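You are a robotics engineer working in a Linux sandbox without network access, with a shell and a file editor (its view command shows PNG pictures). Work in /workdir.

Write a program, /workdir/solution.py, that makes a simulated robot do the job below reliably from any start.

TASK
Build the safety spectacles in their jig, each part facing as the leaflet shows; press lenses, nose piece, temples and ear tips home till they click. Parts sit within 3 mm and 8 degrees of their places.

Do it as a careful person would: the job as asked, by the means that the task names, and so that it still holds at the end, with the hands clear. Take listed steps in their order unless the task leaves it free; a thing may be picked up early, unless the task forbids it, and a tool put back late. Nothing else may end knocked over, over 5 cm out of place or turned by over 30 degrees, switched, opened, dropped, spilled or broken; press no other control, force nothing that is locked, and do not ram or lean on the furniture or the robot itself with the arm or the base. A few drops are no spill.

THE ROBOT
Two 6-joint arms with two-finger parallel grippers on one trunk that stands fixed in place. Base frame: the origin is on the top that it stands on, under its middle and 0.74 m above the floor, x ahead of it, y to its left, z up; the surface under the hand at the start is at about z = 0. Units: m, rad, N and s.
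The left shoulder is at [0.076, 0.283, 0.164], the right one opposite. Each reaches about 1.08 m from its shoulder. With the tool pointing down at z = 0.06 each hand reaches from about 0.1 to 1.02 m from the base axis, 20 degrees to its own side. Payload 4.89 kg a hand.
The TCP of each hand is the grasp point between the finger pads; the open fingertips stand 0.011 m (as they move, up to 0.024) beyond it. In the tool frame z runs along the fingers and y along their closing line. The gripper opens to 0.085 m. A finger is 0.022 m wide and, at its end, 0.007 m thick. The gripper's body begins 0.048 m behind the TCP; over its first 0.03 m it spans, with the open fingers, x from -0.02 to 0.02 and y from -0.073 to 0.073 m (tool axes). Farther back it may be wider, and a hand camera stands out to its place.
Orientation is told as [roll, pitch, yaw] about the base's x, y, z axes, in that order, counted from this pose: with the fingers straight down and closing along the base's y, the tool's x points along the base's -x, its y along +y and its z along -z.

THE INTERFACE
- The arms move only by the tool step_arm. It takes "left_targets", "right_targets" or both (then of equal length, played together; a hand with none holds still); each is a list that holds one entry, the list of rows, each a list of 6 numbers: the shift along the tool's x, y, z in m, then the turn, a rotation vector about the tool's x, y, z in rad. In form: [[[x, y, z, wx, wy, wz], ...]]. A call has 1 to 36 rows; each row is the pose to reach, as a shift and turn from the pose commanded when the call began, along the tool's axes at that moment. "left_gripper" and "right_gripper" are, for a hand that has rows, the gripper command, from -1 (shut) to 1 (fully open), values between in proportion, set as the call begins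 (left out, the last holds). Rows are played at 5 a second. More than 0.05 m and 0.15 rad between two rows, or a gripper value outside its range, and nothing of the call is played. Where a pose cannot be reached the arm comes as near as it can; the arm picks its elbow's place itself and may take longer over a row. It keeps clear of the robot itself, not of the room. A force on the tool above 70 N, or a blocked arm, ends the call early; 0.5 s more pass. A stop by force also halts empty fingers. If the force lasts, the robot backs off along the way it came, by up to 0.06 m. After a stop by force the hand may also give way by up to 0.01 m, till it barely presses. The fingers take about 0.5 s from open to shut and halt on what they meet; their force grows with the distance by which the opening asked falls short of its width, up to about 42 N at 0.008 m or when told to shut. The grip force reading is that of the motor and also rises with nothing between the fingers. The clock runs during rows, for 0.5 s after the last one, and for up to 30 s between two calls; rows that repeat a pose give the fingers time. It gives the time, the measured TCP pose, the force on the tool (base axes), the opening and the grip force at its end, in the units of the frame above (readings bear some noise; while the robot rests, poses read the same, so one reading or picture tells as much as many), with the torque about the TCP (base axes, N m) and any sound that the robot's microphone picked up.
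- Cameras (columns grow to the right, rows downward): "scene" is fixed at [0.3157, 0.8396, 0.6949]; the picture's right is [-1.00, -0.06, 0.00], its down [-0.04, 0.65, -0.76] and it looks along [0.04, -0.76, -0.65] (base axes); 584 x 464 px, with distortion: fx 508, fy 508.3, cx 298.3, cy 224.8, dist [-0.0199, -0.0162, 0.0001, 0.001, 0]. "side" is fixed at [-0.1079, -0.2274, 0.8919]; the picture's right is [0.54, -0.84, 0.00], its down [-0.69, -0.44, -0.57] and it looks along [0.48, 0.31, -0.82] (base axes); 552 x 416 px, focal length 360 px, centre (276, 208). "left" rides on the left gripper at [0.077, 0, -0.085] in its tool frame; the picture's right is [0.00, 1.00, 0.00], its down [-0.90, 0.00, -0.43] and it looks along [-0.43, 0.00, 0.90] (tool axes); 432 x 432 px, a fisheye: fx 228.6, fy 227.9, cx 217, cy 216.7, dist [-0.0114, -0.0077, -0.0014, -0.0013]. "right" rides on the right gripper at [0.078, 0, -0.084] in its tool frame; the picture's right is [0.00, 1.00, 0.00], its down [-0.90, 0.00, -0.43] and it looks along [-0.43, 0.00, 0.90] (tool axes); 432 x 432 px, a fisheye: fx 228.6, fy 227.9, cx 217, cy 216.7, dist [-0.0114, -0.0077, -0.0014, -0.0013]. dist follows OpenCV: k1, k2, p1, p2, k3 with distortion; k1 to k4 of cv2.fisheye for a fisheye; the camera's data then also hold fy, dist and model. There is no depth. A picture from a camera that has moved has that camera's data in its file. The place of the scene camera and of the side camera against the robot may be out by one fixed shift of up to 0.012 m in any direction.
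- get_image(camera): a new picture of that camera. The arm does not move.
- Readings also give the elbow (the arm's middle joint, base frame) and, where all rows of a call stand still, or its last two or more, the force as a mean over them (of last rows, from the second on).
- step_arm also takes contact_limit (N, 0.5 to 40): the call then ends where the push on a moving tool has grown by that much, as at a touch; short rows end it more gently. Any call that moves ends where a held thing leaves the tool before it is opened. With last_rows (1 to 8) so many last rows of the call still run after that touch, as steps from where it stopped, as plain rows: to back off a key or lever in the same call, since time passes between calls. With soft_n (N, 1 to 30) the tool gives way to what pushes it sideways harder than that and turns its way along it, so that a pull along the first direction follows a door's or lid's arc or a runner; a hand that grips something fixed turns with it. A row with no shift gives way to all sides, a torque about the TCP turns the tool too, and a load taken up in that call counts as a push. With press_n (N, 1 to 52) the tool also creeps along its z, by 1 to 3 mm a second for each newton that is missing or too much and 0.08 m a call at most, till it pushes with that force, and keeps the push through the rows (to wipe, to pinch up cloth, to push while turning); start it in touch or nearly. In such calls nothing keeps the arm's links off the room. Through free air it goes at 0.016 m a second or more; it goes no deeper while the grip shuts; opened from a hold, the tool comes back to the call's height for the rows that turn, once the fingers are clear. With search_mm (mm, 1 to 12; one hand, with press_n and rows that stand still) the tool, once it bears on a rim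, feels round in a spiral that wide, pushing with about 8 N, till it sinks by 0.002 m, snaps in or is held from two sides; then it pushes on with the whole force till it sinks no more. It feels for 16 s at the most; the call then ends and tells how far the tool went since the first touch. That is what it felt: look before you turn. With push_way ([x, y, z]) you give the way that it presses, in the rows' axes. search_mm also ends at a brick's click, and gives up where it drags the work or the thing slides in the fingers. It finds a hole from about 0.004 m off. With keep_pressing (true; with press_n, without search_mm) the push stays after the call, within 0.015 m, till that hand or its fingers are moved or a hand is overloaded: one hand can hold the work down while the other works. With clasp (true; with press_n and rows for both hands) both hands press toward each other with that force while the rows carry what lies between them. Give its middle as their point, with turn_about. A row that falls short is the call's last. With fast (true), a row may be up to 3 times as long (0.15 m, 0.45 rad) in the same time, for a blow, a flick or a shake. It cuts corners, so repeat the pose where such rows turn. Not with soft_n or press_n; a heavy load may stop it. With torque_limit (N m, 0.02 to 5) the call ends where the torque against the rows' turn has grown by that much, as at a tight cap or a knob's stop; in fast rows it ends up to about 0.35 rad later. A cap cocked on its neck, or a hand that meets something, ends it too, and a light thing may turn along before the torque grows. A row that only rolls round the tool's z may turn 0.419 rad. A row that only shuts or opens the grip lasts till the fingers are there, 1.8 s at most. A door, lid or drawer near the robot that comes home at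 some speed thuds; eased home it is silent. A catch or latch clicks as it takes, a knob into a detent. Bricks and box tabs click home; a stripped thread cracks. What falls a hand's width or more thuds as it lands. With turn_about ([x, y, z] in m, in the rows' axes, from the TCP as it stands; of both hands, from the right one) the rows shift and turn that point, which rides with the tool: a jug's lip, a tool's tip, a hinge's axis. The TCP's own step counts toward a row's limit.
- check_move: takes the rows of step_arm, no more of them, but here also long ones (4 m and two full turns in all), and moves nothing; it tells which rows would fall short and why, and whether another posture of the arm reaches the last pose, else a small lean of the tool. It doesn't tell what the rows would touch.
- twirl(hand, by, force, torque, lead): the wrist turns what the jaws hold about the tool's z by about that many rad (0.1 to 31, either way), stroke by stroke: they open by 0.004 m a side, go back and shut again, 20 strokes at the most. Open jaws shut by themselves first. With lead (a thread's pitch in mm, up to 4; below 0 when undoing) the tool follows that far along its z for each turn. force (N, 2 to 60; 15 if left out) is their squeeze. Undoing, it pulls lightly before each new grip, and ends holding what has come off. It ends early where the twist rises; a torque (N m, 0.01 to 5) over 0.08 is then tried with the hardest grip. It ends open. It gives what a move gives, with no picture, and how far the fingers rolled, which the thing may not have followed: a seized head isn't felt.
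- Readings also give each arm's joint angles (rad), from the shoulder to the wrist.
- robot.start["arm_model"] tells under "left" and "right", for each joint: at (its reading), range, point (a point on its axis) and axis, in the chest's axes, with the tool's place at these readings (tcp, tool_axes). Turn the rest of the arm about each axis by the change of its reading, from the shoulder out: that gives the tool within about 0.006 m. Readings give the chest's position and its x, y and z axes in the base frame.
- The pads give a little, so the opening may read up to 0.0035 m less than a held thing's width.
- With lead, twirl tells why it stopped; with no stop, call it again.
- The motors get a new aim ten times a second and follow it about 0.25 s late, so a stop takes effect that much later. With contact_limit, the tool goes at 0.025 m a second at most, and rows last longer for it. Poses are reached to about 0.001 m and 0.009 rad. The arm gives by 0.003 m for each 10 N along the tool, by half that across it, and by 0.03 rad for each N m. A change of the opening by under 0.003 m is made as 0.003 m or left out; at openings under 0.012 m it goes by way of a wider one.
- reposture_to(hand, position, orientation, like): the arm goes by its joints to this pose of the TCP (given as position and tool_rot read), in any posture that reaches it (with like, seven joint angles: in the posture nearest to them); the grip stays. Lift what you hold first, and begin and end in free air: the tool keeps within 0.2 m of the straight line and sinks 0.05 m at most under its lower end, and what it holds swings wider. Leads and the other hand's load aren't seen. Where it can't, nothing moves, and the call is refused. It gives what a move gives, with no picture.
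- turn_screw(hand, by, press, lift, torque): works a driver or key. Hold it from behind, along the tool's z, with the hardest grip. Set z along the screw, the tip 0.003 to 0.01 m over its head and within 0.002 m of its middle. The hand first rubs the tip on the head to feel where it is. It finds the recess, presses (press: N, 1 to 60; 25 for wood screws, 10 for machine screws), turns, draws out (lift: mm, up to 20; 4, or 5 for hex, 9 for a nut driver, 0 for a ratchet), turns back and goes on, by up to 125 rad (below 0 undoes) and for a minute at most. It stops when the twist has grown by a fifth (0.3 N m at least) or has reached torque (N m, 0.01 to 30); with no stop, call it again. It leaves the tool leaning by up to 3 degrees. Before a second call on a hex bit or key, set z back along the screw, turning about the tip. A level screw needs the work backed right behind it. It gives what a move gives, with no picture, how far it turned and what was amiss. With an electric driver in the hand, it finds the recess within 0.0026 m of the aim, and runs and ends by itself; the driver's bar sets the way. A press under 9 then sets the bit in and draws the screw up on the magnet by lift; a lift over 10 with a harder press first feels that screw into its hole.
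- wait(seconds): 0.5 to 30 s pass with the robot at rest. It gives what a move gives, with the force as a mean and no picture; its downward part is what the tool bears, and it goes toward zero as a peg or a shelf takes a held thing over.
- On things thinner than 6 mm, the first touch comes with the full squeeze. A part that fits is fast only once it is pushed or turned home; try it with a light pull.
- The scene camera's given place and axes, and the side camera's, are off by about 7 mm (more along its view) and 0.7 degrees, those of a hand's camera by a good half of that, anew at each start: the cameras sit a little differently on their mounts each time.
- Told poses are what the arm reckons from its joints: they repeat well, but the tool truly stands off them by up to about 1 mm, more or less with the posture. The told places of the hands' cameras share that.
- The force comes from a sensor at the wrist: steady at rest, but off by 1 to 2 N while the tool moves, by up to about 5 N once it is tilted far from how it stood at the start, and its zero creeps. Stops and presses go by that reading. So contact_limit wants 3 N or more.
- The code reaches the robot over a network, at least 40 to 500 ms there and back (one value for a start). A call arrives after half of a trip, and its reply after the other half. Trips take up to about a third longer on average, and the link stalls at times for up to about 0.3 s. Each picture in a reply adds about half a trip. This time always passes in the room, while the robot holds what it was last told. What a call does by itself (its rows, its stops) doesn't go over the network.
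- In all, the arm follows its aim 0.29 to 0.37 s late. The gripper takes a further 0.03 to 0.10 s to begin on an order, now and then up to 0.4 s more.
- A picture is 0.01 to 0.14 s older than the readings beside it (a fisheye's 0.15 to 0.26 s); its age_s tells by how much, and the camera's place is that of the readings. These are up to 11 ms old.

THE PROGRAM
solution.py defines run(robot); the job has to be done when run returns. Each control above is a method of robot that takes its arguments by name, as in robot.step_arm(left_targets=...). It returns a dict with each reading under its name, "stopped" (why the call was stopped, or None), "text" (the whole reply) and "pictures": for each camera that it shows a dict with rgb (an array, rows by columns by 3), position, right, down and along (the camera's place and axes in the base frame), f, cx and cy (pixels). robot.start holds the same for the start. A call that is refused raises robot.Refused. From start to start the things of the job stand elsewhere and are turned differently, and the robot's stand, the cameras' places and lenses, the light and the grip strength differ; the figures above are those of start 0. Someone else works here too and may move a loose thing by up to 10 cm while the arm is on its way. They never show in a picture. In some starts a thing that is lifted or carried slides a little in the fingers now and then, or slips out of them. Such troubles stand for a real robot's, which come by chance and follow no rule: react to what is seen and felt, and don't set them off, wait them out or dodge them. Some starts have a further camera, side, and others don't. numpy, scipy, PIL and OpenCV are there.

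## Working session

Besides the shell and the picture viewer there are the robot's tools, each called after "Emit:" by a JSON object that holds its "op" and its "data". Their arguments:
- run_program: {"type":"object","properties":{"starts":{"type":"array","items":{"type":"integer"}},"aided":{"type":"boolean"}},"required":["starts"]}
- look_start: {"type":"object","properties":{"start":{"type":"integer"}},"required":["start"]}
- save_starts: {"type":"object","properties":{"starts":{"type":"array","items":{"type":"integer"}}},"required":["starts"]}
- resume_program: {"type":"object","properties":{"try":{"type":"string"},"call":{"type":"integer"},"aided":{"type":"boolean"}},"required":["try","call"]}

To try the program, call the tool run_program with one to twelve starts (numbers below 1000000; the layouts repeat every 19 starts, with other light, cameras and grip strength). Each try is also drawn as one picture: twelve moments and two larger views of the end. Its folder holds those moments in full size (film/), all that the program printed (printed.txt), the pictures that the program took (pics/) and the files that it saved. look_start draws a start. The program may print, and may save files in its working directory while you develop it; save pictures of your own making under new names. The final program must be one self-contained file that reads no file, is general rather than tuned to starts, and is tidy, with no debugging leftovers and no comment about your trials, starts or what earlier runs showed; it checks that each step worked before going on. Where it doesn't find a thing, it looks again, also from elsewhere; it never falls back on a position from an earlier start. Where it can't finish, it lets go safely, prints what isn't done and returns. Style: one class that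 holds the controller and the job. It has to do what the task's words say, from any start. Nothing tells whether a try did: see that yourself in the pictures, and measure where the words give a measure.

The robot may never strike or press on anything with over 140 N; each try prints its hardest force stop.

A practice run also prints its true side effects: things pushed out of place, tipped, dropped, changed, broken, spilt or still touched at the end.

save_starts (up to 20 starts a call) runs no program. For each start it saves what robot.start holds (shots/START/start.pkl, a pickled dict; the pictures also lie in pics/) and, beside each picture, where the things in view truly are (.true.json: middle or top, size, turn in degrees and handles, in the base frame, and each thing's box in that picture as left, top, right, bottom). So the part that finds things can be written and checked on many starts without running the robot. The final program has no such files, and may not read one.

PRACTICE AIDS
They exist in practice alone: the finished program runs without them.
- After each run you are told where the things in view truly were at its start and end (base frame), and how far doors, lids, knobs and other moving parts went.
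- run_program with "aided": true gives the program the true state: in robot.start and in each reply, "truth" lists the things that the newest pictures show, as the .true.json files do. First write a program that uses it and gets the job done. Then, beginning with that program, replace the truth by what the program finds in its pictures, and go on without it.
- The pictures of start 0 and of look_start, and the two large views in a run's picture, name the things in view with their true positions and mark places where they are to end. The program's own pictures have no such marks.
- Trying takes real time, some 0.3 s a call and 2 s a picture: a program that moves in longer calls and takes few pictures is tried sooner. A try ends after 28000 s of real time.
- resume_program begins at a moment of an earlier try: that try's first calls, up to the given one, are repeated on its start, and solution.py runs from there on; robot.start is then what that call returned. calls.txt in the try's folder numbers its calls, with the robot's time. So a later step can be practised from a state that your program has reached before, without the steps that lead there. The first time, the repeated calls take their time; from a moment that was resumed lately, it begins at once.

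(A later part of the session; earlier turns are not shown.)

```bash
cd /workdir; cat src/30_vision.py
```

```text
# ---------------------------------------------------------------- pictures

def ramp(value, zero, one):
    return np.clip((value - zero) / (one - zero), 0, 1).astype(np.float32)


def colour_maps(rgb):
    """How well each pixel fits each colour of the job, with the green mat as the reference."""
    red, green, blue = np.log(cv2.GaussianBlur(rgb, (0, 0), 0.5) + 4).transpose(2, 0, 1)
    mat = (green - red > 0.4) & (green - blue > 0.05) & (green > 3.5)
    level = np.median(green)
    if mat.sum() > 2000:
        level = np.median(green[mat])
        red = red - np.clip(np.median((red - green)[mat]) + 0.68, -0.08, 0.08)
        blue = blue - np.clip(np.median((blue - green)[mat]) + 0.18, -0.08, 0.08)
    redder = red - green - 0.45 * (green - blue)
    maps = {"blue": ramp(blue - np.maximum(red, green), 0.12, 0.32),
            "orange": ramp(red - green, 0.15, 0.38) * ramp(redder, -0.15, 0.0),
            "amber": ramp(green - blue, 0.4, 0.8) * ramp(red - green, -0.15, 0.0) * ramp(redder, 0.1, -0.05),
            "solid": ramp(green - (red + blue) / 2, 0.33, 0.2)}
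    maps["striped"] = np.minimum(maps["blue"] + maps["orange"], 1)
    greener = green - (red + blue) / 2
    usual = np.clip(cv2.medianBlur(np.clip(400 * greener, 0, 255).astype(np.uint8), 61) / 400, 0.24, 0.42)
    darker = cv2.medianBlur(np.clip(40 * green, 0, 255).astype(np.uint8), 61) / 40 - green
    grey = (ramp(greener / usual - 0.35 * np.clip(darker, 0, 0.8), 0.78, 0.55)
            * (1 - maps["blue"]) * ramp(red - blue, 0.3, 0.15))
    maps["slate"] = grey * ramp(blue - red, -0.06, 0.02) * ramp(green - level, 0.5, 0.3)
    maps["dusky"] = grey * np.maximum(ramp(darker, 0.08, 0.3), ramp(blue - red, 0.13, 0.22))
    return maps


def pixels(view, points):
    """Where points, given in a hand camera's own axes, show in its fisheye picture."""
    radius = np.hypot(points[..., 0], points[..., 1]) + 1e-12
    angle = np.arctan2(radius, points[..., 2])
    a2, k = np.minimum(angle * angle, 1.7), view.dist
    bent = angle * (1 + a2 * (k[0] + a2 * (k[1] + a2 * (k[2] + a2 * k[3]))))
    return points[..., :2] * (bent / radius)[..., None] * view.focal + view.centre


def sample(image, uv):
    """The image's values at the pixels uv; zero outside it."""
    flat = uv.reshape(-1, 2).astype(np.float32)
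    grid = np.concatenate([flat, np.zeros((256 - len(flat) % 256, 2), np.float32)])
    values = cv2.remap(image, grid.reshape(-1, 256, 2), None, cv2.INTER_LINEAR)
    return values.reshape(len(grid), -1)[:len(flat)].reshape(uv.shape[:-1] + image.shape[2:])


def outline(view, shape, T, spacing=2.0):
    """Points on the outline of a shape whose pose in the camera's axes is T.

    Gives for each point the two corners it lies between, its share of the way, and the outward
    direction in the picture.
    """
    corners = apply(T, np.concatenate(shape))
    sight = corners.mean(0) / norm(corners.mean(0))
    right = np.cross([0.0, 1.0, 0.0], sight)
    right /= norm(right)
    depth = np.maximum(corners @ sight, 0.35 * norm(corners, axis=1))
    fine = 2.0
    flat = corners @ np.array([right, np.cross(sight, right)]).T / depth[:, None]
    flat = ((flat - flat.min(0)) * view.focal[0] * fine + 8).astype(np.float32)
    filled = np.zeros(flat.max(0).astype(int)[::-1] + 9, np.uint8)
    first, second, count = [], [], 0
    for piece in shape:
        hull = cv2.convexHull(flat[count:count + len(piece)], returnPoints=False)[:, 0] + count
        cv2.fillConvexPoly(filled, (flat[hull] * 16).astype(np.int32), 1, shift=4)
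        first.append(hull)
        second.append(np.roll(hull, -1))
        count += len(piece)
    first, second = np.concatenate(first), np.concatenate(second)
    sides = flat[second] - flat[first]
    lengths = norm(sides, axis=1) + 1e-9
    ends = np.cumsum(lengths)
    at = np.arange(0.5 * spacing * fine, ends[-1] - 1e-3, spacing * fine)
    side = np.searchsorted(ends, at)
    share = (1 - (ends[side] - at) / lengths[side])[:, None]
    first, second = first[side], second[side]
    outward = sides[side][:, ::-1] * [1, -1] / lengths[side, None]
    beyond = np.rint(flat[first] + share * sides[side] + 1.5 * fine * outward).astype(int)
    free = filled[beyond[:, 1], beyond[:, 0]] == 0
    first, second, share = first[free], second[free], share[free]
    way = corners[second] - corners[first]
    points = corners[first] + share * way
    tangent = pixels(view, points + 1e-3 * way) - pixels(view, points)
    return first, second, share, tangent[:, ::-1] * [1, -1] / (norm(tangent, axis=1)[:, None] + 1e-15)


def find_edges(view, likeness, uv, outward, reach):
    """How far along outward from uv a coloured area ends, in pixels, and how clearly (0 to 1)."""
    steps = np.arange(-reach - 3, reach + 3.01, 0.5)
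    line = uv[:, None] + steps[None, :, None] * outward[:, None]
    total = np.cumsum(sample(likeness, line), axis=1)
    middle = np.arange(6, len(steps) - 6)
    drop = (total[:, middle - 1] - total[:, middle - 6] - total[:, middle + 5] + total[:, middle]) / 5
    best = np.argmax(drop * (1 - 0.4 * (steps[middle] / reach) ** 2), axis=1)
    offset, clear = steps[middle][best], drop[np.arange(len(uv)), best]
    near = np.arange(-2.25, 2.3, 0.5)
    for _ in range(2):
        line = uv[:, None] + (offset[:, None] + near)[..., None] * outward[:, None]
        colour = sample(view.rgb, line)
        inner, outer = colour[:, :2].mean(1), colour[:, -2:].mean(1)
        contrast = ((inner - outer) ** 2).sum(1)
        cover = ((colour - outer[:, None]) * (inner - outer)[:, None]).sum(2) / (contrast[:, None] + 1e-6)
        offset = offset + np.clip(0.5 * cover[:, 1:-1].sum(1) - 2.0, -1, 1) * contrast / (contrast + 60)
    seen = sample(view.open, line).min(1) > 0.99
    return offset, np.clip(2.5 * clear - 0.4, 0, 1) * contrast / (contrast + 100) * seen, seen


def hidden(eye, points, boxes):
    """Which of the points have one of the boxes between them and the eye."""
    behind = np.zeros(len(points), bool)
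    if not boxes or not len(points):
        return behind
    poses, half, extent = packed(boxes)
    low, high = np.minimum(points.min(0), eye), np.maximum(points.max(0), eye)
    near = ((poses[:, :3, 3] + extent > low) & (poses[:, :3, 3] - extent < high)).all(1)
    way = (points - eye).T.astype(np.float32)
    short = 1 - 0.002 / norm(way, axis=0)
    for T, size in zip(poses[near], half[near]):
        start, pace = (eye - T[:3, 3]) @ T[:3, :3], 1 / (T[:3, :3].T.astype(np.float32) @ way + 1e-9)
        middle, span = -start.astype(np.float32)[:, None] * pace, size.astype(np.float32)[:, None] * np.abs(pace)
        enter, leave = (middle - span).max(0), (middle + span).min(0)
        behind |= (enter < leave) & (leave > 0) & (enter < short)
    return behind


def freedom(T, spread, about=None):
    """The ways in which the pose T may be off, a column each.

    The spread is three mm and three degrees, along and round the axes of the pose about.
    """
    about = pose(T[:3, 3]) if about is None else about
    axes = about[:3, :3]
    ways = np.block([[axes, np.cross(axes.T, T[:3, 3] - about[:3, 3]).T], [np.zeros((3, 3)), axes]])
    return ways * np.concatenate([np.array(spread[:3]) * MM, np.radians(spread[3:])])


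def edge_terms(view, camera, shape, colour, T, boxes, reach):
    """For each visible point of an outline: how it moves with the thing and with the camera,
    how far off the edge in the picture is, and how clear that edge is."""
    local, corners = inverse(camera) @ T, np.concatenate(shape)
    first, second, share, outward = outline(view, shape, local)
    points = apply(local, corners[first] + share * (corners[second] - corners[first]))
    uv, placed = pixels(view, points), apply(camera, points)
    offset, weight, seen = find_edges(view, view.maps[colour], uv, outward, reach)
    seen &= ~hidden(camera[:3, 3], placed, boxes)
    slope = np.column_stack([((pixels(view, points + step) - uv) * outward).sum(1) / 1e-5
                             for step in 1e-5 * np.eye(3)])
    outer = slope @ camera[:3, :3].T
    return np.column_stack([outer, np.cross(placed - T[:3, 3], outer), -slope, -np.cross(points, slope),
                            offset, weight])[seen]


def fit(shape, colour, T, views, ways, boxes=(), reaches=(6, 4, 2, 2), mount_spread=0.0):
    """Moves a shape in the given ways till its outline lies on the colour's edges in all views.

    With mount_spread, the camera's seat on the hand is found as well. The support is the share of
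    the visible outline that has an edge under it, and count the number of its points.
    """
    start, moved = T, np.zeros(12)
    ways = np.block([[ways, np.zeros((6, 6))], [np.zeros((6, 6)), np.eye(6) * mount_spread]])
    for reach in reaches:
        mount = twist((ways @ moved)[6:])
        terms = np.concatenate([edge_terms(view, view.camera @ mount, shape, colour, T, boxes, reach)
                                for view in views])
        slopes, offset, clear = terms[:, :12] @ ways, terms[:, 12], terms[:, 13]
        step = np.zeros(12)
        for scale in (0.6, 0.4, 0.25, 0.25, 0.25):
            weight = clear / (1 + ((slopes @ step - offset) / (scale * reach)) ** 2)
            normal = slopes.T @ (slopes * weight[:, None]) + np.eye(12)
            step = np.linalg.solve(normal, slopes.T @ (weight * offset) - moved)
        moved = moved + step
        T = nudge(start, (ways @ moved)[:6])
    support = (np.minimum(2 * clear, 1) * ramp(np.abs(slopes @ step - offset), 1.5, 0.5)).sum()
    return SimpleNamespace(pose=T, mount=twist((ways @ moved)[6:]), count=len(terms),
                           support=support / max(len(terms), 12))


def project(view, points):
    return pixels(view, apply(inverse(view.camera), points))


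def sight_lines(view, uv):
    """The directions, in the camera's own axes, in which the pixels uv look."""
    flat = (uv - view.centre) / view.focal
    bent = norm(flat, axis=-1, keepdims=True) + 1e-12
    angle, k = bent, view.dist
    for _ in range(3):
        angle = bent / (1 + sum(k[n] * angle ** (2 * n + 2) for n in range(4)))
    return np.concatenate([flat / bent * np.sin(angle), np.cos(angle)], axis=-1)


def silhouette(view, shape, T):
    """The pixels that a shape covers."""
    image = np.zeros(view.open.shape, np.uint8)
    local = inverse(view.camera) @ T
    for piece in shape:
        points = apply(local, piece)
        if np.ptp(piece, axis=0).max() > 0.08:
            points = np.linspace(points[:, None], points[None], 9).reshape(-1, 3)
            points = points[points[:, 2] > 0.3 * norm(points, axis=1)]
            if len(points) < 3:
                continue
        cv2.fillConvexPoly(image, cv2.convexHull(np.rint(pixels(view, points) * 16).astype(np.int32)), 1, shift=4)
    return image


def lattice(low, high, step):
    return np.stack(np.meshgrid(*(np.arange(a, b + 1e-9, step) for a, b in zip(low, high)), indexing="ij"), -1)


def votes(views, colour, points, boxes=(), radius=0.0005):
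    """The mean fit of a colour within a radius of points, over the views that show them, and their number."""
    total = 0
    for view in views:
        width = 1 + int(np.ceil(2 * radius * view.focal[0] / view.camera[2, 3]))
        image = cv2.dilate(view.maps[colour] * view.open, np.ones((width, width), np.uint8))
        vote = sample(np.dstack([image * view.open, view.open]), project(view, points))
        total = total + (vote * ~hidden(view.camera[:3, 3], points, boxes)[:, None] if boxes else vote)
    return total[..., 0] / (total[..., 1] + 1e-6), total[..., 1]


def match_flat(views, colour, height, patches, yaws, taken=()):
    """The best place on the table for a pattern of (x0, x1, y0, y1 in mm, weight) patches."""
    step = 0.003
    points = lattice((*TABLE[0], height), (*TABLE[1], height), step)[:, :, 0]
    share, count = votes(views, colour, points, radius=0)
    field = ((2 * share - 1) * np.minimum(count, 1)).astype(np.float32)
    for T, half in taken:
        field[(np.abs(apply(inverse(T), points))[..., :2] < half[:2] + 0.004).all(-1)] = -0.3
    size = np.ceil(max(np.hypot(*np.abs(patch[:4]).reshape(2, 2).max(1)) for patch in patches) * MM / step) * step
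    around = lattice((-size, -size, 0), (size, size, 0), step)[:, :, 0]
    best = (-np.inf, None)
    for yaw in yaws:
        x, y = np.moveaxis(apply(turn("z", -yaw), around)[..., :2] / MM, -1, 0)
        pattern = np.zeros(x.shape, np.float32)
        for x0, x1, y0, y1, weight in patches:
            pattern[(x0 <= x) & (x <= x1) & (y0 <= y) & (y <= y1)] = weight
        score = cv2.filter2D(field, -1, pattern / np.abs(pattern).sum(), borderType=cv2.BORDER_CONSTANT)
        if score.max() > best[0]:
            best = score.max(), pose(points.reshape(-1, 3)[score.argmax()] * [1, 1, 0]) @ turn("z", yaw)
    return best


def make_view(picture, balls):
    """A picture with its camera's data; balls fill the robot as it stood."""
    left, _, right = np.linalg.svd(np.array([picture[axis] for axis in ("right", "down", "along")], float).T)
    rgb = np.asarray(picture["rgb"], np.float32)
    return SimpleNamespace(
        rgb=rgb, maps=colour_maps(rgb), balls=balls, told=pose(picture["position"], left @ right),
        focal=np.array([picture["f"], picture["fy"]]), centre=np.array([picture["cx"], picture["cy"]]),
        dist=np.array(picture["dist"]))


def seat_view(view, mount):
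    """Gives a view its true place and marks the pixels that the robot leaves open."""
    view.camera = view.told @ mount
    mask = np.zeros(view.rgb.shape[:2], np.uint8)
    cv2.circle(mask, tuple(np.rint(view.centre).astype(int)), int(1.02 * view.focal[0]), 1, -1)
    centres = apply(inverse(view.camera), view.balls[:, :3])
    distance, radius = norm(centres, axis=1), view.balls[:, 3]
    shown = (distance > radius + 0.02) & (centres[:, 2] > 0.2 * distance)
    sizes = 1.1 * view.focal[0] * np.arcsin(radius[shown] / distance[shown]) + 1.5
    for (u, v), size in zip(16 * pixels(view, centres[shown]), 16 * sizes):
        cv2.circle(mask, (int(u), int(v)), int(size), 0, -1, shift=4)
    view.open = mask.astype(np.float32)
    return view


def in_jig(T):
    """The frame's pose T, laid level at the jig's height."""
    return shift(T[0, 3], T[1, 3], JIG_HEIGHT) @ turn("z", heading(T))


def find_frame(views):
    rims = [(-71, 71, -21, 21, 1), (-55, -11, -14, 14, -0.5), (11, 55, -14, 14, -0.5), (-7, 7, -21, 1, -0.5),
            (-72, -62, -21, 0, -0.5), (62, 72, -21, 0, -0.5)]
    return in_jig(match_flat(views, "blue", 0.03, [(-80, 80, -30, 30, -0.3)] + rims, range(-180, 180, 6))[1])


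def find_leaflet(views):
    edge = [(-240, 240, -18, 30, -1), (-210, 210, 0, 30, 1)]
    return match_flat(views, "solid", 0.0, edge, range(-130, -49, 3))[1] @ turn("x", -27)


def find_plate(views, taken):
    return match_flat(views, "solid", 0.011, [(-100, 100, -85, 85, -2), (-85, 85, -70, 70, 1)],
                      range(0, 180, 4), taken)


def cover(view, things, margin):
    """The pixels that things cover, and those up to margin pixels from them."""
    image = np.zeros(view.open.shape, np.uint8)
    for thing in things:
        image |= silhouette(view, SHAPES[thing.kind], thing.pose)
    return cv2.dilate(image, np.ones((2 * margin + 1,) * 2, np.uint8))


def shade_view(view, plates):
    """Adds the colour of the smoked shields, which shows otherwise against plates than against the mat."""
    view.maps["smoke"] = np.where(cover(view, plates, 1), view.maps["dusky"], view.maps["slate"])


def without(view, colour, explained, blanked):
    """A copy of a view in which explained things have lost a colour and blanked ones don't count."""
    copy = SimpleNamespace(**vars(view))
    copy.maps = {colour: view.maps[colour] * (1 - cover(view, explained, 2))}
    copy.open = view.open * (1 - cover(view, blanked, 3))
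    return copy


def within(points, boxes, margin):
    inside = np.zeros(len(points), bool)
    for T, half in boxes:
        inside |= (np.abs(apply(inverse(T), points)) < half + margin).all(1)
    return inside


def lumps(views, colour, low, high, step, boxes):
    """The groups of points in space that have a colour in the views and lie outside the boxes."""
    grid = lattice(low, np.add(high, step), step)
    points = grid.reshape(-1, 3)
    rough = votes(views, colour, grid[::3, ::3, ::3] + step, radius=2 * step)[0] > 0.3
    likely = np.flatnonzero(rough[np.ix_(*(np.arange(size) // 3 for size in grid.shape[:3]))])
    likely = likely[votes(views, colour, points[likely])[0] > 0.3]
    likely = likely[~within(points[likely], boxes, 0.002)]
    share, count = votes(views, colour, points[likely], boxes)
    filled = np.zeros(len(points), bool)
    filled[likely] = share * count > np.maximum(0.65 * count, min(1.4, 0.65 * len(views)))
    labels = ndimage.label(filled.reshape(grid.shape[:3]), np.ones((3, 3, 3)))[0].ravel()
    sizes = np.bincount(labels, minlength=1)[1:]
    return [points[labels == label] for label in np.argsort(-sizes)[:12] + 1 if sizes[label - 1] * step ** 3 > 1.5e-7]


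def patch(view, colour, lump, step, boxes):
    """The pixels of a colour that belong to a lump, and those near it in which it could be seen."""
    uv = np.rint(project(view, lump)).astype(int)
    uv = uv[((uv >= 0) & (uv < view.open.shape[::-1])).all(1)]
    near = np.zeros(view.open.shape, np.uint8)
    near[uv[:, 1], uv[:, 0]] = 1
    distance = norm(lump.mean(0) - view.camera[:3, 3])
    away = cv2.distanceTransform(1 - near, cv2.DIST_L2, 3) * distance / view.focal[0]
    shown = (away < 0.03) & (view.open > 0)
    lines = sight_lines(view, np.argwhere(shown)[:, ::-1]) @ view.camera[:3, :3].T
    stop = np.minimum(distance, (view.camera[2, 3] - np.percentile(lump[:, 2], 30)) / np.maximum(-lines[:, 2], 0.05))
    shown[shown] = ~hidden(view.camera[:3, 3], view.camera[:3, 3] + lines * stop[:, None], boxes)
    return view.maps[colour] * (away < 1.6 * step) * shown, shown


def grazing_planes(view, area, shown):
    """Planes through the camera that touch a patch of pixels from all sides, as (normal, offset)."""
    uv = np.argwhere(area > 0.5)[:, ::-1]
    if len(uv) < 8:
        return np.zeros((0, 4))
    lines = sight_lines(view, uv) @ view.camera[:3, :3].T
    sight, *across = np.linalg.svd(lines.mean(0)[None])[2]
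    sight = sight * np.sign(sight @ lines[0])
    angle = np.arange(20) * np.pi / 10
    sides = np.column_stack([np.cos(angle), np.sin(angle)]) @ across
    extent = lines @ sides.T / (lines @ sight)[:, None]
    normals = sides - (extent.max(0) + 0.3 / view.focal[0])[:, None] * sight
    u, v = uv[extent.argmax(0)].T
    normals = normals[cv2.erode(shown.astype(np.uint8), np.ones((5, 5), np.uint8))[v, u] > 0]
    return np.column_stack([normals, normals @ view.camera[:3, 3]])


def wedge_in(corners, planes, turns):
    """For each rotation, the place at which the corners touch the planes best, and the misfit."""
    normals = planes[:, :3]
    wanted = planes[:, 3] - np.concatenate([(normals @ some @ corners.T).max(2)
                                            for some in np.array_split(turns, len(turns) // 500 + 1)])
    solve = np.linalg.pinv(normals).T
    places = wanted @ solve
    for _ in range(3):
        places += np.clip(wanted - places @ normals.T, -0.0015, 0.0015) @ solve
    return places, np.log1p(((wanted - places @ normals.T) / 0.0015) ** 2).mean(1)


def likely_poses(kind, planes):
    """Distinct poses in which a part fits between grazing planes: resting ones, then any."""
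    corners = np.concatenate(SHAPES[kind])
    corners = corners[ConvexHull(corners).vertices]
    random = np.random.default_rng(0)
    resting = np.array([(turn("z", yaw) @ rest)[:3, :3] for rest in RESTS[kind] for yaw in range(0, 360, 5)])
    free = Rotation.random(3000, random_state=random).as_matrix()
    for spread in (0.1, 0.04):
        best = free[np.argsort(wedge_in(corners, planes, free)[1])[:150]]
        free = Rotation.from_rotvec(random.normal(0, spread, (1500, 3))).as_matrix() @ np.repeat(best, 10, 0)
    found = []
    for turns in (resting, free):
        places, misfit = wedge_in(corners, planes, turns)
        for _ in range(5):
            best = misfit.argmin()
            found.append(pose(places[best], turns[best]))
            misfit[np.einsum("nij,ij->n", turns, turns[best]) > 2.75] = np.inf
    return found


def overlap(shape, T, views, patches):
    """The share that a shape's pixels and a lump's pixels have in common."""
    both = either = 1e-6
    for view, (area, shown) in zip(views, patches):
        covered = area[(silhouette(view, shape, T) > 0) & shown]
        scale = norm(T[:3, 3] - view.camera[:3, 3])
        both += scale * covered.sum()
        either += scale * (len(covered) + area.sum() - covered.sum())
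    return both / either


def rest_angle(kind, T):
    """Degrees from the nearest of a part's resting poses, and that pose's index."""
    angles = np.degrees(np.arccos(np.clip([rest[2, :3] @ T[2, :3] for rest in RESTS[kind]], -1, 1)))
    return angles.min(), angles.argmin()


def centre(kind, T):
    corners = np.concatenate(SHAPES[kind])
    return apply(T, (corners.min(0) + corners.max(0)) / 2)


def recognise(kind, lump, step, views, boxes, stands):
    """The pose of a part that explains a lump best, with a score from 0 to 1.

    Stands are poses in which a fixture could be holding it, each with a bonus to its score.
    """
    shape, colour = SHAPES[kind], COLOURS[kind]
    patches = [patch(view, colour, lump, step, boxes) for view in views]
    planes = np.concatenate([grazing_planes(view, *one) for view, one in zip(views, patches)])
    if len(planes) < 16 or np.linalg.svd(planes[:, :3])[1][-1] < 0.3:
        return 0.0, None
    areas = np.array([area.sum() for area, _ in patches])
    best = [views[index] for index in np.argsort(-areas)[:8] if areas[index] > 8]

    def merit(T):
        sunk = ramp(-apply(T, np.concatenate(shape))[:, 2].min(), 0.003, 0.01)
        angle, rest = rest_angle(kind, T)
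        return overlap(shape, T, views, patches) + (0.04 if rest else 0.08) * ramp(angle, 20, 5) - 0.3 * sunk

    guesses = [(T, (2, 2, 0.5, 0.5, 0.5, 1), bonus) for T, bonus in stands
               if norm(centre(kind, T) - lump.mean(0)) < 0.03]
    guesses += [(T, (3, 3, 3, 6, 6, 6), 0.0) for T in sorted(likely_poses(kind, planes), key=merit)[-4:]]
    results = []
    for T, spread, bonus in guesses:
        found = fit(shape, colour, T, best, freedom(T, spread, pose(centre(kind, T))), boxes, (4, 3, 2))
        results.append((0.6 * merit(found.pose) + 0.4 * found.support + bonus, found.pose))
    return max(results, key=lambda result: result[0])


def warmth(views, T):
    """How much redder than blue the top of a plate at T is."""
    points = apply(T, lattice((-0.07, -0.06, 0.012), (0.07, 0.06, 0.012), 0.01).reshape(-1, 3))
    colours = np.concatenate([sample(view.rgb, project(view, points))[sample(view.open, project(view, points)) > 0.9]
                              for view in views])
    return np.median(np.log((colours[:, 0] + 4) / (colours[:, 2] + 4)))


def find_clutter(views):
    """Boxes round whatever is left standing on the mat in the views."""
    grid = lattice((*TABLE[0], 0.008), (*TABLE[1], 0.2), 0.012)
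    share, count = votes(views, "solid", grid, radius=0)
    filled = np.cumprod((share > 0.8) & (count > 1.5), axis=2).sum(2)
    boxes = []
    for i, j in itertools.product(range(0, filled.shape[0], 3), range(0, filled.shape[1], 3)):
        tile = filled[i:i + 3, j:j + 3]
        if (tile > 0).sum() > 1:
            cells = grid[i:i + 3, j:j + 3, 0][tile > 0]
            low, high = cells.min(0) - 0.008, cells.max(0) + (0.008, 0.008, 0.012 * tile.max())
            boxes.append((pose((low + high) / 2), (high - low) / 2))
    return boxes
```

```bash
cd /workdir; sed -n 1,370p src/40_robot.py
```

```text
# ---------------------------------------------------------------- the robot and its job

class SpectacleBuilder:
    """Finds the parts with the hand cameras and builds them into the frame, one by one.

    A step that goes wrong raises RuntimeError; build then looks at the table again and repeats it.
    """

    def __init__(self, robot):
        self.robot, self.reading = robot, robot.start
        chest = np.array(robot.start["chest position"])
        self.arms = {hand: arm_build(robot.start["arm_model"][hand], chest) for hand in HANDS}
        self.aims = {hand: self.tool(hand) for hand in HANDS}
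        self.openings = {hand: WIDEST for hand in HANDS}
        self.mounts = {hand: np.eye(4) for hand in HANDS}
        self.things, self.frame, self.jig, self.held = [], None, None, None
        self.clutter = solids(np.eye(4), [block(300, 900, -900, 900, 0, 268)])
        self.refused, self.mirages = [], []
        self.snapped, self.surveys = False, 0

    # ------------------------------------------------------------ moving

    def tool(self, hand):
        axes = Rotation.from_euler("xyz", self.reading[hand + "_tool_rot"]).as_matrix()
        return pose(self.reading[hand + "_position"], axes) @ DOWN

    def rows(self, hand, poses):
        """Poses as the rows of a call, with turns that run on past half a turn."""
        rows = [untwist(inverse(self.aims[hand]) @ T) for T in poses]
        for before, row in zip(rows, rows[1:]):
            whole = 2 * np.pi * row[3:] / (norm(row[3:]) + 1e-12)
            row[3:] = min((row[3:] + count * whole for count in (0, -1, 1)), key=lambda one: norm(one - before[3:]))
        return {hand + "_targets": [[row.tolist() for row in rows]]}

    def play(self, hand, poses, **limits):
        """Plays poses as rows and tells whether they ran to their end without a stop."""
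        for first in range(0, len(poses), 20):
            some = poses[first:first + 20]
            self.reading = self.robot.step_arm(
                **self.rows(hand, some), **{hand + "_gripper": 2 * self.openings[hand] / WIDEST - 1}, **limits)
            self.snapped |= "snap" in self.reading["text"]
            short = "out of reach" in self.reading["text"] and gap(self.tool(hand), some[-1])[0] > 0.003
            self.aims[hand] = self.tool(hand) if self.reading["stopped"] or short else some[-1]
            self.check_hold()
            if self.reading["stopped"]:
                return False
            if short:
                raise RuntimeError(f"the {hand} hand cannot get there")
        return True

    def check_hold(self):
        plan = self.held
        if plan and not self.snapped and (self.reading[plan.hand + "_width"] < 0.5 * plan.width
                                          or "left the tool" in (self.reading["stopped"] or "")):
            self.forget(plan.part)
            self.held = None
            raise RuntimeError(f"the {plan.part.kind} slipped out of the fingers")

    def move(self, hand, poses):
        """Plays poses in free air and checks that the tool arrives."""
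        done = self.play(hand, poses + poses[-1:] * 2)
        distance, angle = gap(self.tool(hand), poses[-1])
        if not done or distance > 0.008 or angle > 3:
            raise RuntimeError(f"the {hand} hand was held up on its way")

    def line(self, hand, T, stride=0.015):
        self.move(hand, straight(self.aims[hand], T, stride))

    def rise(self, hand, height, stride=0.01):
        self.line(hand, shift(z=height) @ self.aims[hand], stride)

    def feel(self, hand, T, stride, force=4):
        """Moves straight to T and tells whether a touch ended the move before."""
        return not self.play(hand, straight(self.aims[hand], T, stride) + [T], contact_limit=force)

    def descend(self, hand, T, height):
        """Goes from where the tool reads to a height over T; the way down takes up the joints' play."""
        self.aims[hand] = self.tool(hand)
        self.play(hand, straight(self.aims[hand], shift(z=height) @ T, 0.005))

    def set_fingers(self, hand, opening):
        if opening != self.openings[hand]:
            self.openings[hand] = opening
            self.play(hand, [self.aims[hand]] * 3)

    # ------------------------------------------------------------ keeping clear

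    def boxes(self, *skipped):
        """Boxes round all that is known to stand on the table."""
        return [box for thing in self.things if not any(thing is other for other in skipped)
                for box in solids(thing.pose, BULK[thing.kind])]

    def body(self, hand, T, opening):
        return np.concatenate([link_balls(posture(self.arms[hand], T).links), carry(T, hand_balls(opening))])

    def space(self, hand, *skipped, other_at=None):
        """What a hand has to keep clear of, with the other hand at other_at or where it is."""
        other = OTHER[hand]
        table = solids(np.eye(4), [block(-100, 1200, -1200, 1200, -100, 0)])
        return SimpleNamespace(
            hand=hand, pack=packed(table + TRUNK + self.clutter + self.boxes(*skipped)),
            other=self.body(other, self.aims[other] if other_at is None else other_at, self.openings[other]))

    def room(self, space, T, balls):
        """How much nearer to anything a hand's balls at T and its arm might be; below zero if too near."""
        arm = posture(self.arms[space.hand], T)
        if arm.room < 0 or any(hand == space.hand and norm((T - bad)[:3, 3]) < 0.012 and norm(T - bad) < 0.3
                               for hand, bad in self.refused):
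            return -0.05
        hand, wrist, upper = carry(T, balls), link_balls(arm.links[5:]), link_balls(arm.links[2:5])
        moving = np.concatenate([hand[hand[:, 3] > 0.005], wrist])
        return min(clearance(hand, space.pack), clearance(np.concatenate([wrist, upper]), space.pack) - 0.003,
                   apart(moving, link_balls(arm.links[:3])) - 0.028, clearance(moving, POLE_PACK) - 0.026,
                   apart(np.concatenate([moving, upper]), space.other) - 0.03, 0.2 * (arm.room - 0.04))

    def route(self, space, end, balls):
        """Poses that lead a hand to end, clear of everything and permitted by the robot, or None."""
        arm, start = self.arms[space.hand], self.aims[space.hand]
        ends = [(T[:3, 3], self.room(space, T, balls)) for T in (start, end)]

        def needed(T):
            return min([0.012] + [room - 0.001 + max(0.12, -12 * room) * max(0, norm(T[:3, 3] - place) - 0.02)
                                  for place, room in ends])

        def through(*stops):
            way = [stops[0]]
            for stop in stops[1:]:
                if max(gap(way[-1], stop)) > 1e-4:
                    way += swing(arm, way[-1], stop)[:-1] + [stop]
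            fine = [T for before, after in zip(way, way[1:]) for T in straight(before, after, 0.02)]
            clear = all(self.room(space, T, balls) >= needed(T) for first in (2, 0, 1, 3) for T in fine[first::4])
            return way if clear else None

        def ways():
            top = max(start[2, 3], end[2, 3])
            for height in (top, top + 0.04, top + 0.09, max(top, 0.26), max(top, 0.34)):
                yield through(start, *(shift(z=height - T[2, 3]) @ T for T in (start, end)), end)
            random, trees = np.random.default_rng(len(self.refused)), ([[start]], [[end]])
            for side in (0, 1) * 100:
                branch = trees[side][-1 - int(len(trees[side]) * random.random() ** 2)]
                outward = (0.36, -0.15 * arm.side, 0.3) - branch[-1][:3, 3]
                step = [*(random.normal(0, 0.04, 3) + 0.6 * random.random() * outward),
                        *random.normal(0, 0.25, 3) * random.integers(2)]
                if leg := through(branch[-1], nudge(branch[-1], step)):
                    trees[side].append(branch + leg[1:])
                    other = min(trees[1 - side], key=lambda way: norm(way[-1] - leg[-1]) - 0.02 * len(way))
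                    if link := through(leg[-1], other[-1]):
                        yield (trees[side][-1] + link[1:] + other[-2::-1])[::1 - 2 * side]

        if ends[1][1] < -0.002:
            return None
        found = (way[1:] or [end] for way in ways() if way)
        return next((way for way in itertools.islice(found, 6) if self.permitted(space.hand, way)), None)

    def permitted(self, hand, poses):
        """Asks the robot whether it would play poses, and remembers the first that it would not."""
        poses = poses[::-1][::len(poses) // 37 + 1][::-1]
        refusal = re.search(r"row (\d+):", self.robot.check_move(**self.rows(hand, poses))["text"])
        if refusal:
            self.refused.append((hand, poses[int(refusal[1]) - 1]))
        return not refusal

    def travel(self, hand, T, required=True):
        """Takes a hand, with what it holds, to T by a clear way and tells whether there was one."""
        space, balls = self.space(hand), hand_balls(self.openings[hand])
        if self.held and self.held.hand == hand:
            points = apply(inverse(self.held.tool), skin(self.held.part.kind)[::5])
            balls = np.concatenate([hand_balls(self.held.width), np.pad(points, ((0, 0), (0, 1)))])
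            space = self.space(hand, self.held.part)
        way = self.route(space, T, balls)
        if way is None and required:
            raise RuntimeError(f"no clear way for the {hand} hand")
        if way is not None:
            self.move(hand, way)
        return way is not None

    def parking(self, hand, part=None):
        """Where a hand waits while the other one deals with a part."""
        near = part and norm((centre(part.kind, part.pose) - self.arms[hand].base)[:2]) < 0.33
        return (TUCKED if near else PARKED)[hand]

    def park(self, hand, part=None):
        T = self.parking(hand, part)
        if gap(self.aims[hand], T)[0] > 0.02 and not self.travel(hand, T, required=False):
            self.travel(OTHER[hand], PARKED[OTHER[hand]])
            self.travel(hand, T)

    # ------------------------------------------------------------ looking

    def look(self, hand):
        """A view from a hand's camera; fingers that hold a part are left to screens."""
        picture = self.robot.get_image(camera=hand)["pictures"][hand]
        balls = {side: self.body(side, self.tool(side), self.reading[side + "_width"]) for side in HANDS}
        if self.held:
            balls[self.held.hand] = balls[self.held.hand][balls[self.held.hand][:, 3] > 0.005]
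        view = make_view(picture, np.concatenate([TRUNK_BALLS, *balls.values()]))
        view.hand = hand
        self.settle([view])
        return view

    def screens(self, *skipped):
        """Boxes round all that may hide something from a camera."""
        fingers = solids(self.tool(self.held.hand), finger_blocks(self.held.width)) if self.held else []
        return self.boxes(*skipped) + TRUNK + fingers

    def settle(self, views):
        """Brings views into line with what is known of the cameras and the plates."""
        for view in views:
            seat_view(view, self.mounts[view.hand])
            shade_view(view, self.all_of("jig", "holder", "lens rest"))

    def all_of(self, *kinds, built=None):
        return [thing for thing in self.things if thing.kind in kinds and built in (None, thing.seat is not None)]

    def add(self, kind, T):
        self.things.append(SimpleNamespace(kind=kind, pose=T, seat=None, score=1.0))
        return self.things[-1]

    def forget(self, part):
        self.things = [thing for thing in self.things if thing is not part]

    def look_round(self, hand, thing, count, earlier=(), face=None, distance=0.13, slants=(12, 32, 50)):
        """Close views of a thing from well spread directions, by choice along the axis face."""
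        self.set_fingers(hand, WIDEST)
        space, balls, screens = self.space(hand), hand_balls(WIDEST), self.screens(thing)
        target, points = centre(thing.kind, thing.pose), skin(thing.kind)
        points = apply(thing.pose, points[::len(points) // 60])
        options, views = [], []
        for yaw, slant, farther in itertools.product(range(-180, 180, 30), slants, (0, 0.05, 0.11)):
            T = hand_pose(target, yaw, slant - 17)
            back = apply(turn("z", yaw) @ turn("y", -slant), (0, 0, 1.0))
            T[:3, 3] += back * (distance + farther) - T[:3, :3] @ CAMERA
            if self.room(space, T, balls) > 0.012:
                blocked = hidden(apply(T, CAMERA), points, screens).mean()
                facing = 0 if face is None else min(abs(back @ face), 0.6)
                options.append((T, back, facing - 5 * farther - 1.5 * blocked))
        seen_from = [view.camera[:3, 3] - target for view in earlier]

        def worth(option):
            T, back, merit = option
            novelty = min([1.1] + [np.arccos(np.clip(back @ way / norm(way), -1, 1)) for way in seen_from])
            rolls = [posture(self.arms[hand], one).joints[5] for one in (T, self.aims[hand])]
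            return merit + novelty - 0.05 * abs(rolls[0] - rolls[1])

        for _ in range(count + 6):
            if options and len(views) < count:
                T, back, _ = options.pop(int(np.argmax([worth(option) for option in options])))
                if self.travel(hand, T, required=False):
                    views.append(self.look(hand))
                    seen_from.append(back)
        return views

    def overview(self):
        """Views of the whole table from above by both hands, from other places each time."""
        views, aside = [], (0.0, 0.04, -0.04)[self.surveys % 3]
        self.surveys += 1
        for hand in sorted(HANDS, key=lambda hand: self.aims[hand][2, 3]):
            self.park(OTHER[hand])
            side = -self.arms[hand].side
            for x, y, yaw, lean in ((0.36, 0.36, 0, -15), (0.27, 0.1, -20, -5), (0.42, 0.1, -165, -8),
                                    (0.42, 0.3, -135, -12)):
                T = hand_pose((x + aside / 2, side * (y - aside), 0.3), side * (yaw + 400 * abs(aside)), lean)
                if self.travel(hand, T, required=False):
                    self.set_fingers(hand, WIDEST)
                    views.append(self.look(hand))
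        return views

    def calibrate(self, hand, views):
        """Finds how a camera sits on its hand, from its views of the frame."""
        views = [view for view in views if view.hand == hand]
        shape, T = SHAPES["frame"], self.frame.pose
        found = fit(shape, "blue", T, views, freedom(T, (15, 15, 0, 0, 0, 5)), (), (14, 10, 7, 5, 3, 2, 2),
                    [0.005, 0.005, 0.01, 0.01, 0.01, 0.01])
        self.note("calib", found, self.frame)
        if found.support < 0.4:
            raise RuntimeError(f"the {hand} camera does not see the frame clearly")
        self.mounts[hand] = self.mounts[hand] @ found.mount
        self.place_frame(found.pose)
        self.settle(views)

    def place_frame(self, T):
        self.frame.pose, self.jig.pose = T, T @ shift(z=-JIG_HEIGHT)
        for thing in self.things:
            if thing.seat is not None:
                thing.pose = T @ thing.seat

    def get_bearings(self):
        """Finds the frame, calibrates both cameras on it and takes stock of the table."""
        self.things = []
        views = self.overview()
        self.frame, self.jig = self.add("frame", np.eye(4)), self.add("jig", np.eye(4))
        for hand in HANDS:
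            own = [view for view in views if view.hand == hand]
            rough = find_frame(own)
            either = [fit(SHAPES["frame"], "blue", T, own, freedom(T, (20, 20, 10, 0, 0, 5)), (), (8, 5, 3))
                      for T in (rough, rough @ turn("z", 180))]
            self.frame.pose = in_jig(max(either, key=lambda found: found.support).pose)
            self.calibrate(hand, own)
        self.take_stock(views)
        for hand in HANDS[::-1]:
            self.park(OTHER[hand])
            views += self.look_round(hand, self.frame, 4, distance=0.125)
            self.calibrate(hand, views)
        self.take_stock(views)

    def take_stock(self, views):
        """Finds the leaflet, the plates, the loose parts and other obstacles in views of the table."""
        self.things = [self.frame, self.jig] + self.all_of(*HOLDS, built=True)
        leaflet = self.add("leaflet", find_leaflet(views))
        taken = solids(self.jig.pose, BULK["jig"][:1])
        taken += solids(leaflet.pose @ turn("x", 27), [block(-220, 220, 0, 400, 0, 1)])
        plates = []
        for _ in range(3):
            score, T = find_plate(views, taken)
            found = fit(SHAPES["holder"][:1], "solid", T, views, freedom(T, (5, 5, 0, 0, 0, 3)), self.boxes())
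            plates.append((score + found.support, found.pose))
            taken += solids(T, BULK["holder"][:1])
        plates = [T for _, T in sorted(plates, key=lambda plate: -plate[0])[:2]]
        for kind, T in zip(("lens rest", "holder"), sorted(plates, key=lambda T: warmth(views, T))):
            self.add(kind, self.facing_on(T))
        self.settle(views)
        for kind in ("lens", "ear tip", "nose piece", "temple", "side shield"):
            wanted = sum(step == kind for step, _ in STEPS) - len(self.all_of(kind))
            if wanted:
                found = [(score - 0.3 * sum(step == kind and norm(centre(kind, T) - place) < 0.02
                                            for step, place in self.mirages), T)
                         for score, T in self.search(kind, views, (*TABLE[0], 0.002), TABLE[1], 0.004)]
                for score, T in sorted(found, key=lambda one: -one[0])[:wanted]:
                    self.add(kind, T).score = score
        self.clutter = find_clutter([without(view, "solid", self.things, ()) for view in views])

    def facing_on(self, T):
        """Of the two headings of a thing that looks alike from both ends, that nearer to the frame's."""
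        return T if T[:3, 0] @ self.frame.pose[:3, 0] > 0 else T @ turn("z", 180)

    def search(self, kind, views, low, high, step, skipped=None):
        """Scored poses, best first, at which the views show a part that is not known yet."""
        colour = COLOURS[kind]
        akin = [thing for thing in self.things if thing is not skipped and COLOURS.get(thing.kind) in AKIN[colour]]
        views = [without(view, colour, akin, self.all_of("leaflet")) for view in views]
        boxes, found = self.screens(skipped), []
        stands = [(holder.pose @ socket @ turn("z", yaw), bonus) for holder in self.all_of("holder")
                  for socket in SOCKETS for yaw, bonus in ((0, 0.1), (180, 0.05)) if kind == "temple"]
        for lump in lumps(views, colour, low, (*high[:2], TALLEST[kind]), step, boxes):
            if (np.ptp(lump, axis=0).max() < 0.05 + np.ptp(skin(kind), axis=0).max()
                    and all(norm((lump.mean(0) - arm.base)[:2]) > 0.1 for arm in self.arms.values())):
                score, T = recognise(kind, lump, step, views, boxes, stands)
                if score > 0.3:
                    found.append((score, T))
        found.sort(key=lambda one: -one[0])
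        return [(score, T) for rank, (score, T) in enumerate(found)
                if all(norm(centre(kind, T) - centre(kind, better)) > 0.012 for _, better in found[:rank])]

    def examine(self, hand, part):
        """Measures a loose part in close views, which it returns."""
        kind, middle, views = part.kind, centre(part.kind, part.pose), []
        face = part.pose[:3, 0] if kind in ("side shield", "temple", "ear tip") else None
        reach, distance = (0.075, 0.17) if kind == "temple" else (0.05, 0.13)
        for count in (3, 2):
            views += self.look_round(hand, part, count, views, face, distance)
            found = self.search(kind, views, (*(middle[:2] - reach), 0.001), middle + reach, 0.0025, part)
            found = [(score - 4 * norm(centre(kind, T) - middle), score, T) for score, T in found if score > 0.55]
            if found:
                _, part.score, part.pose = max(found, key=lambda one: one[0])
                self.refine(part, views)
                return views
        self.forget(part)
        self.mirages.append((kind, middle))
```

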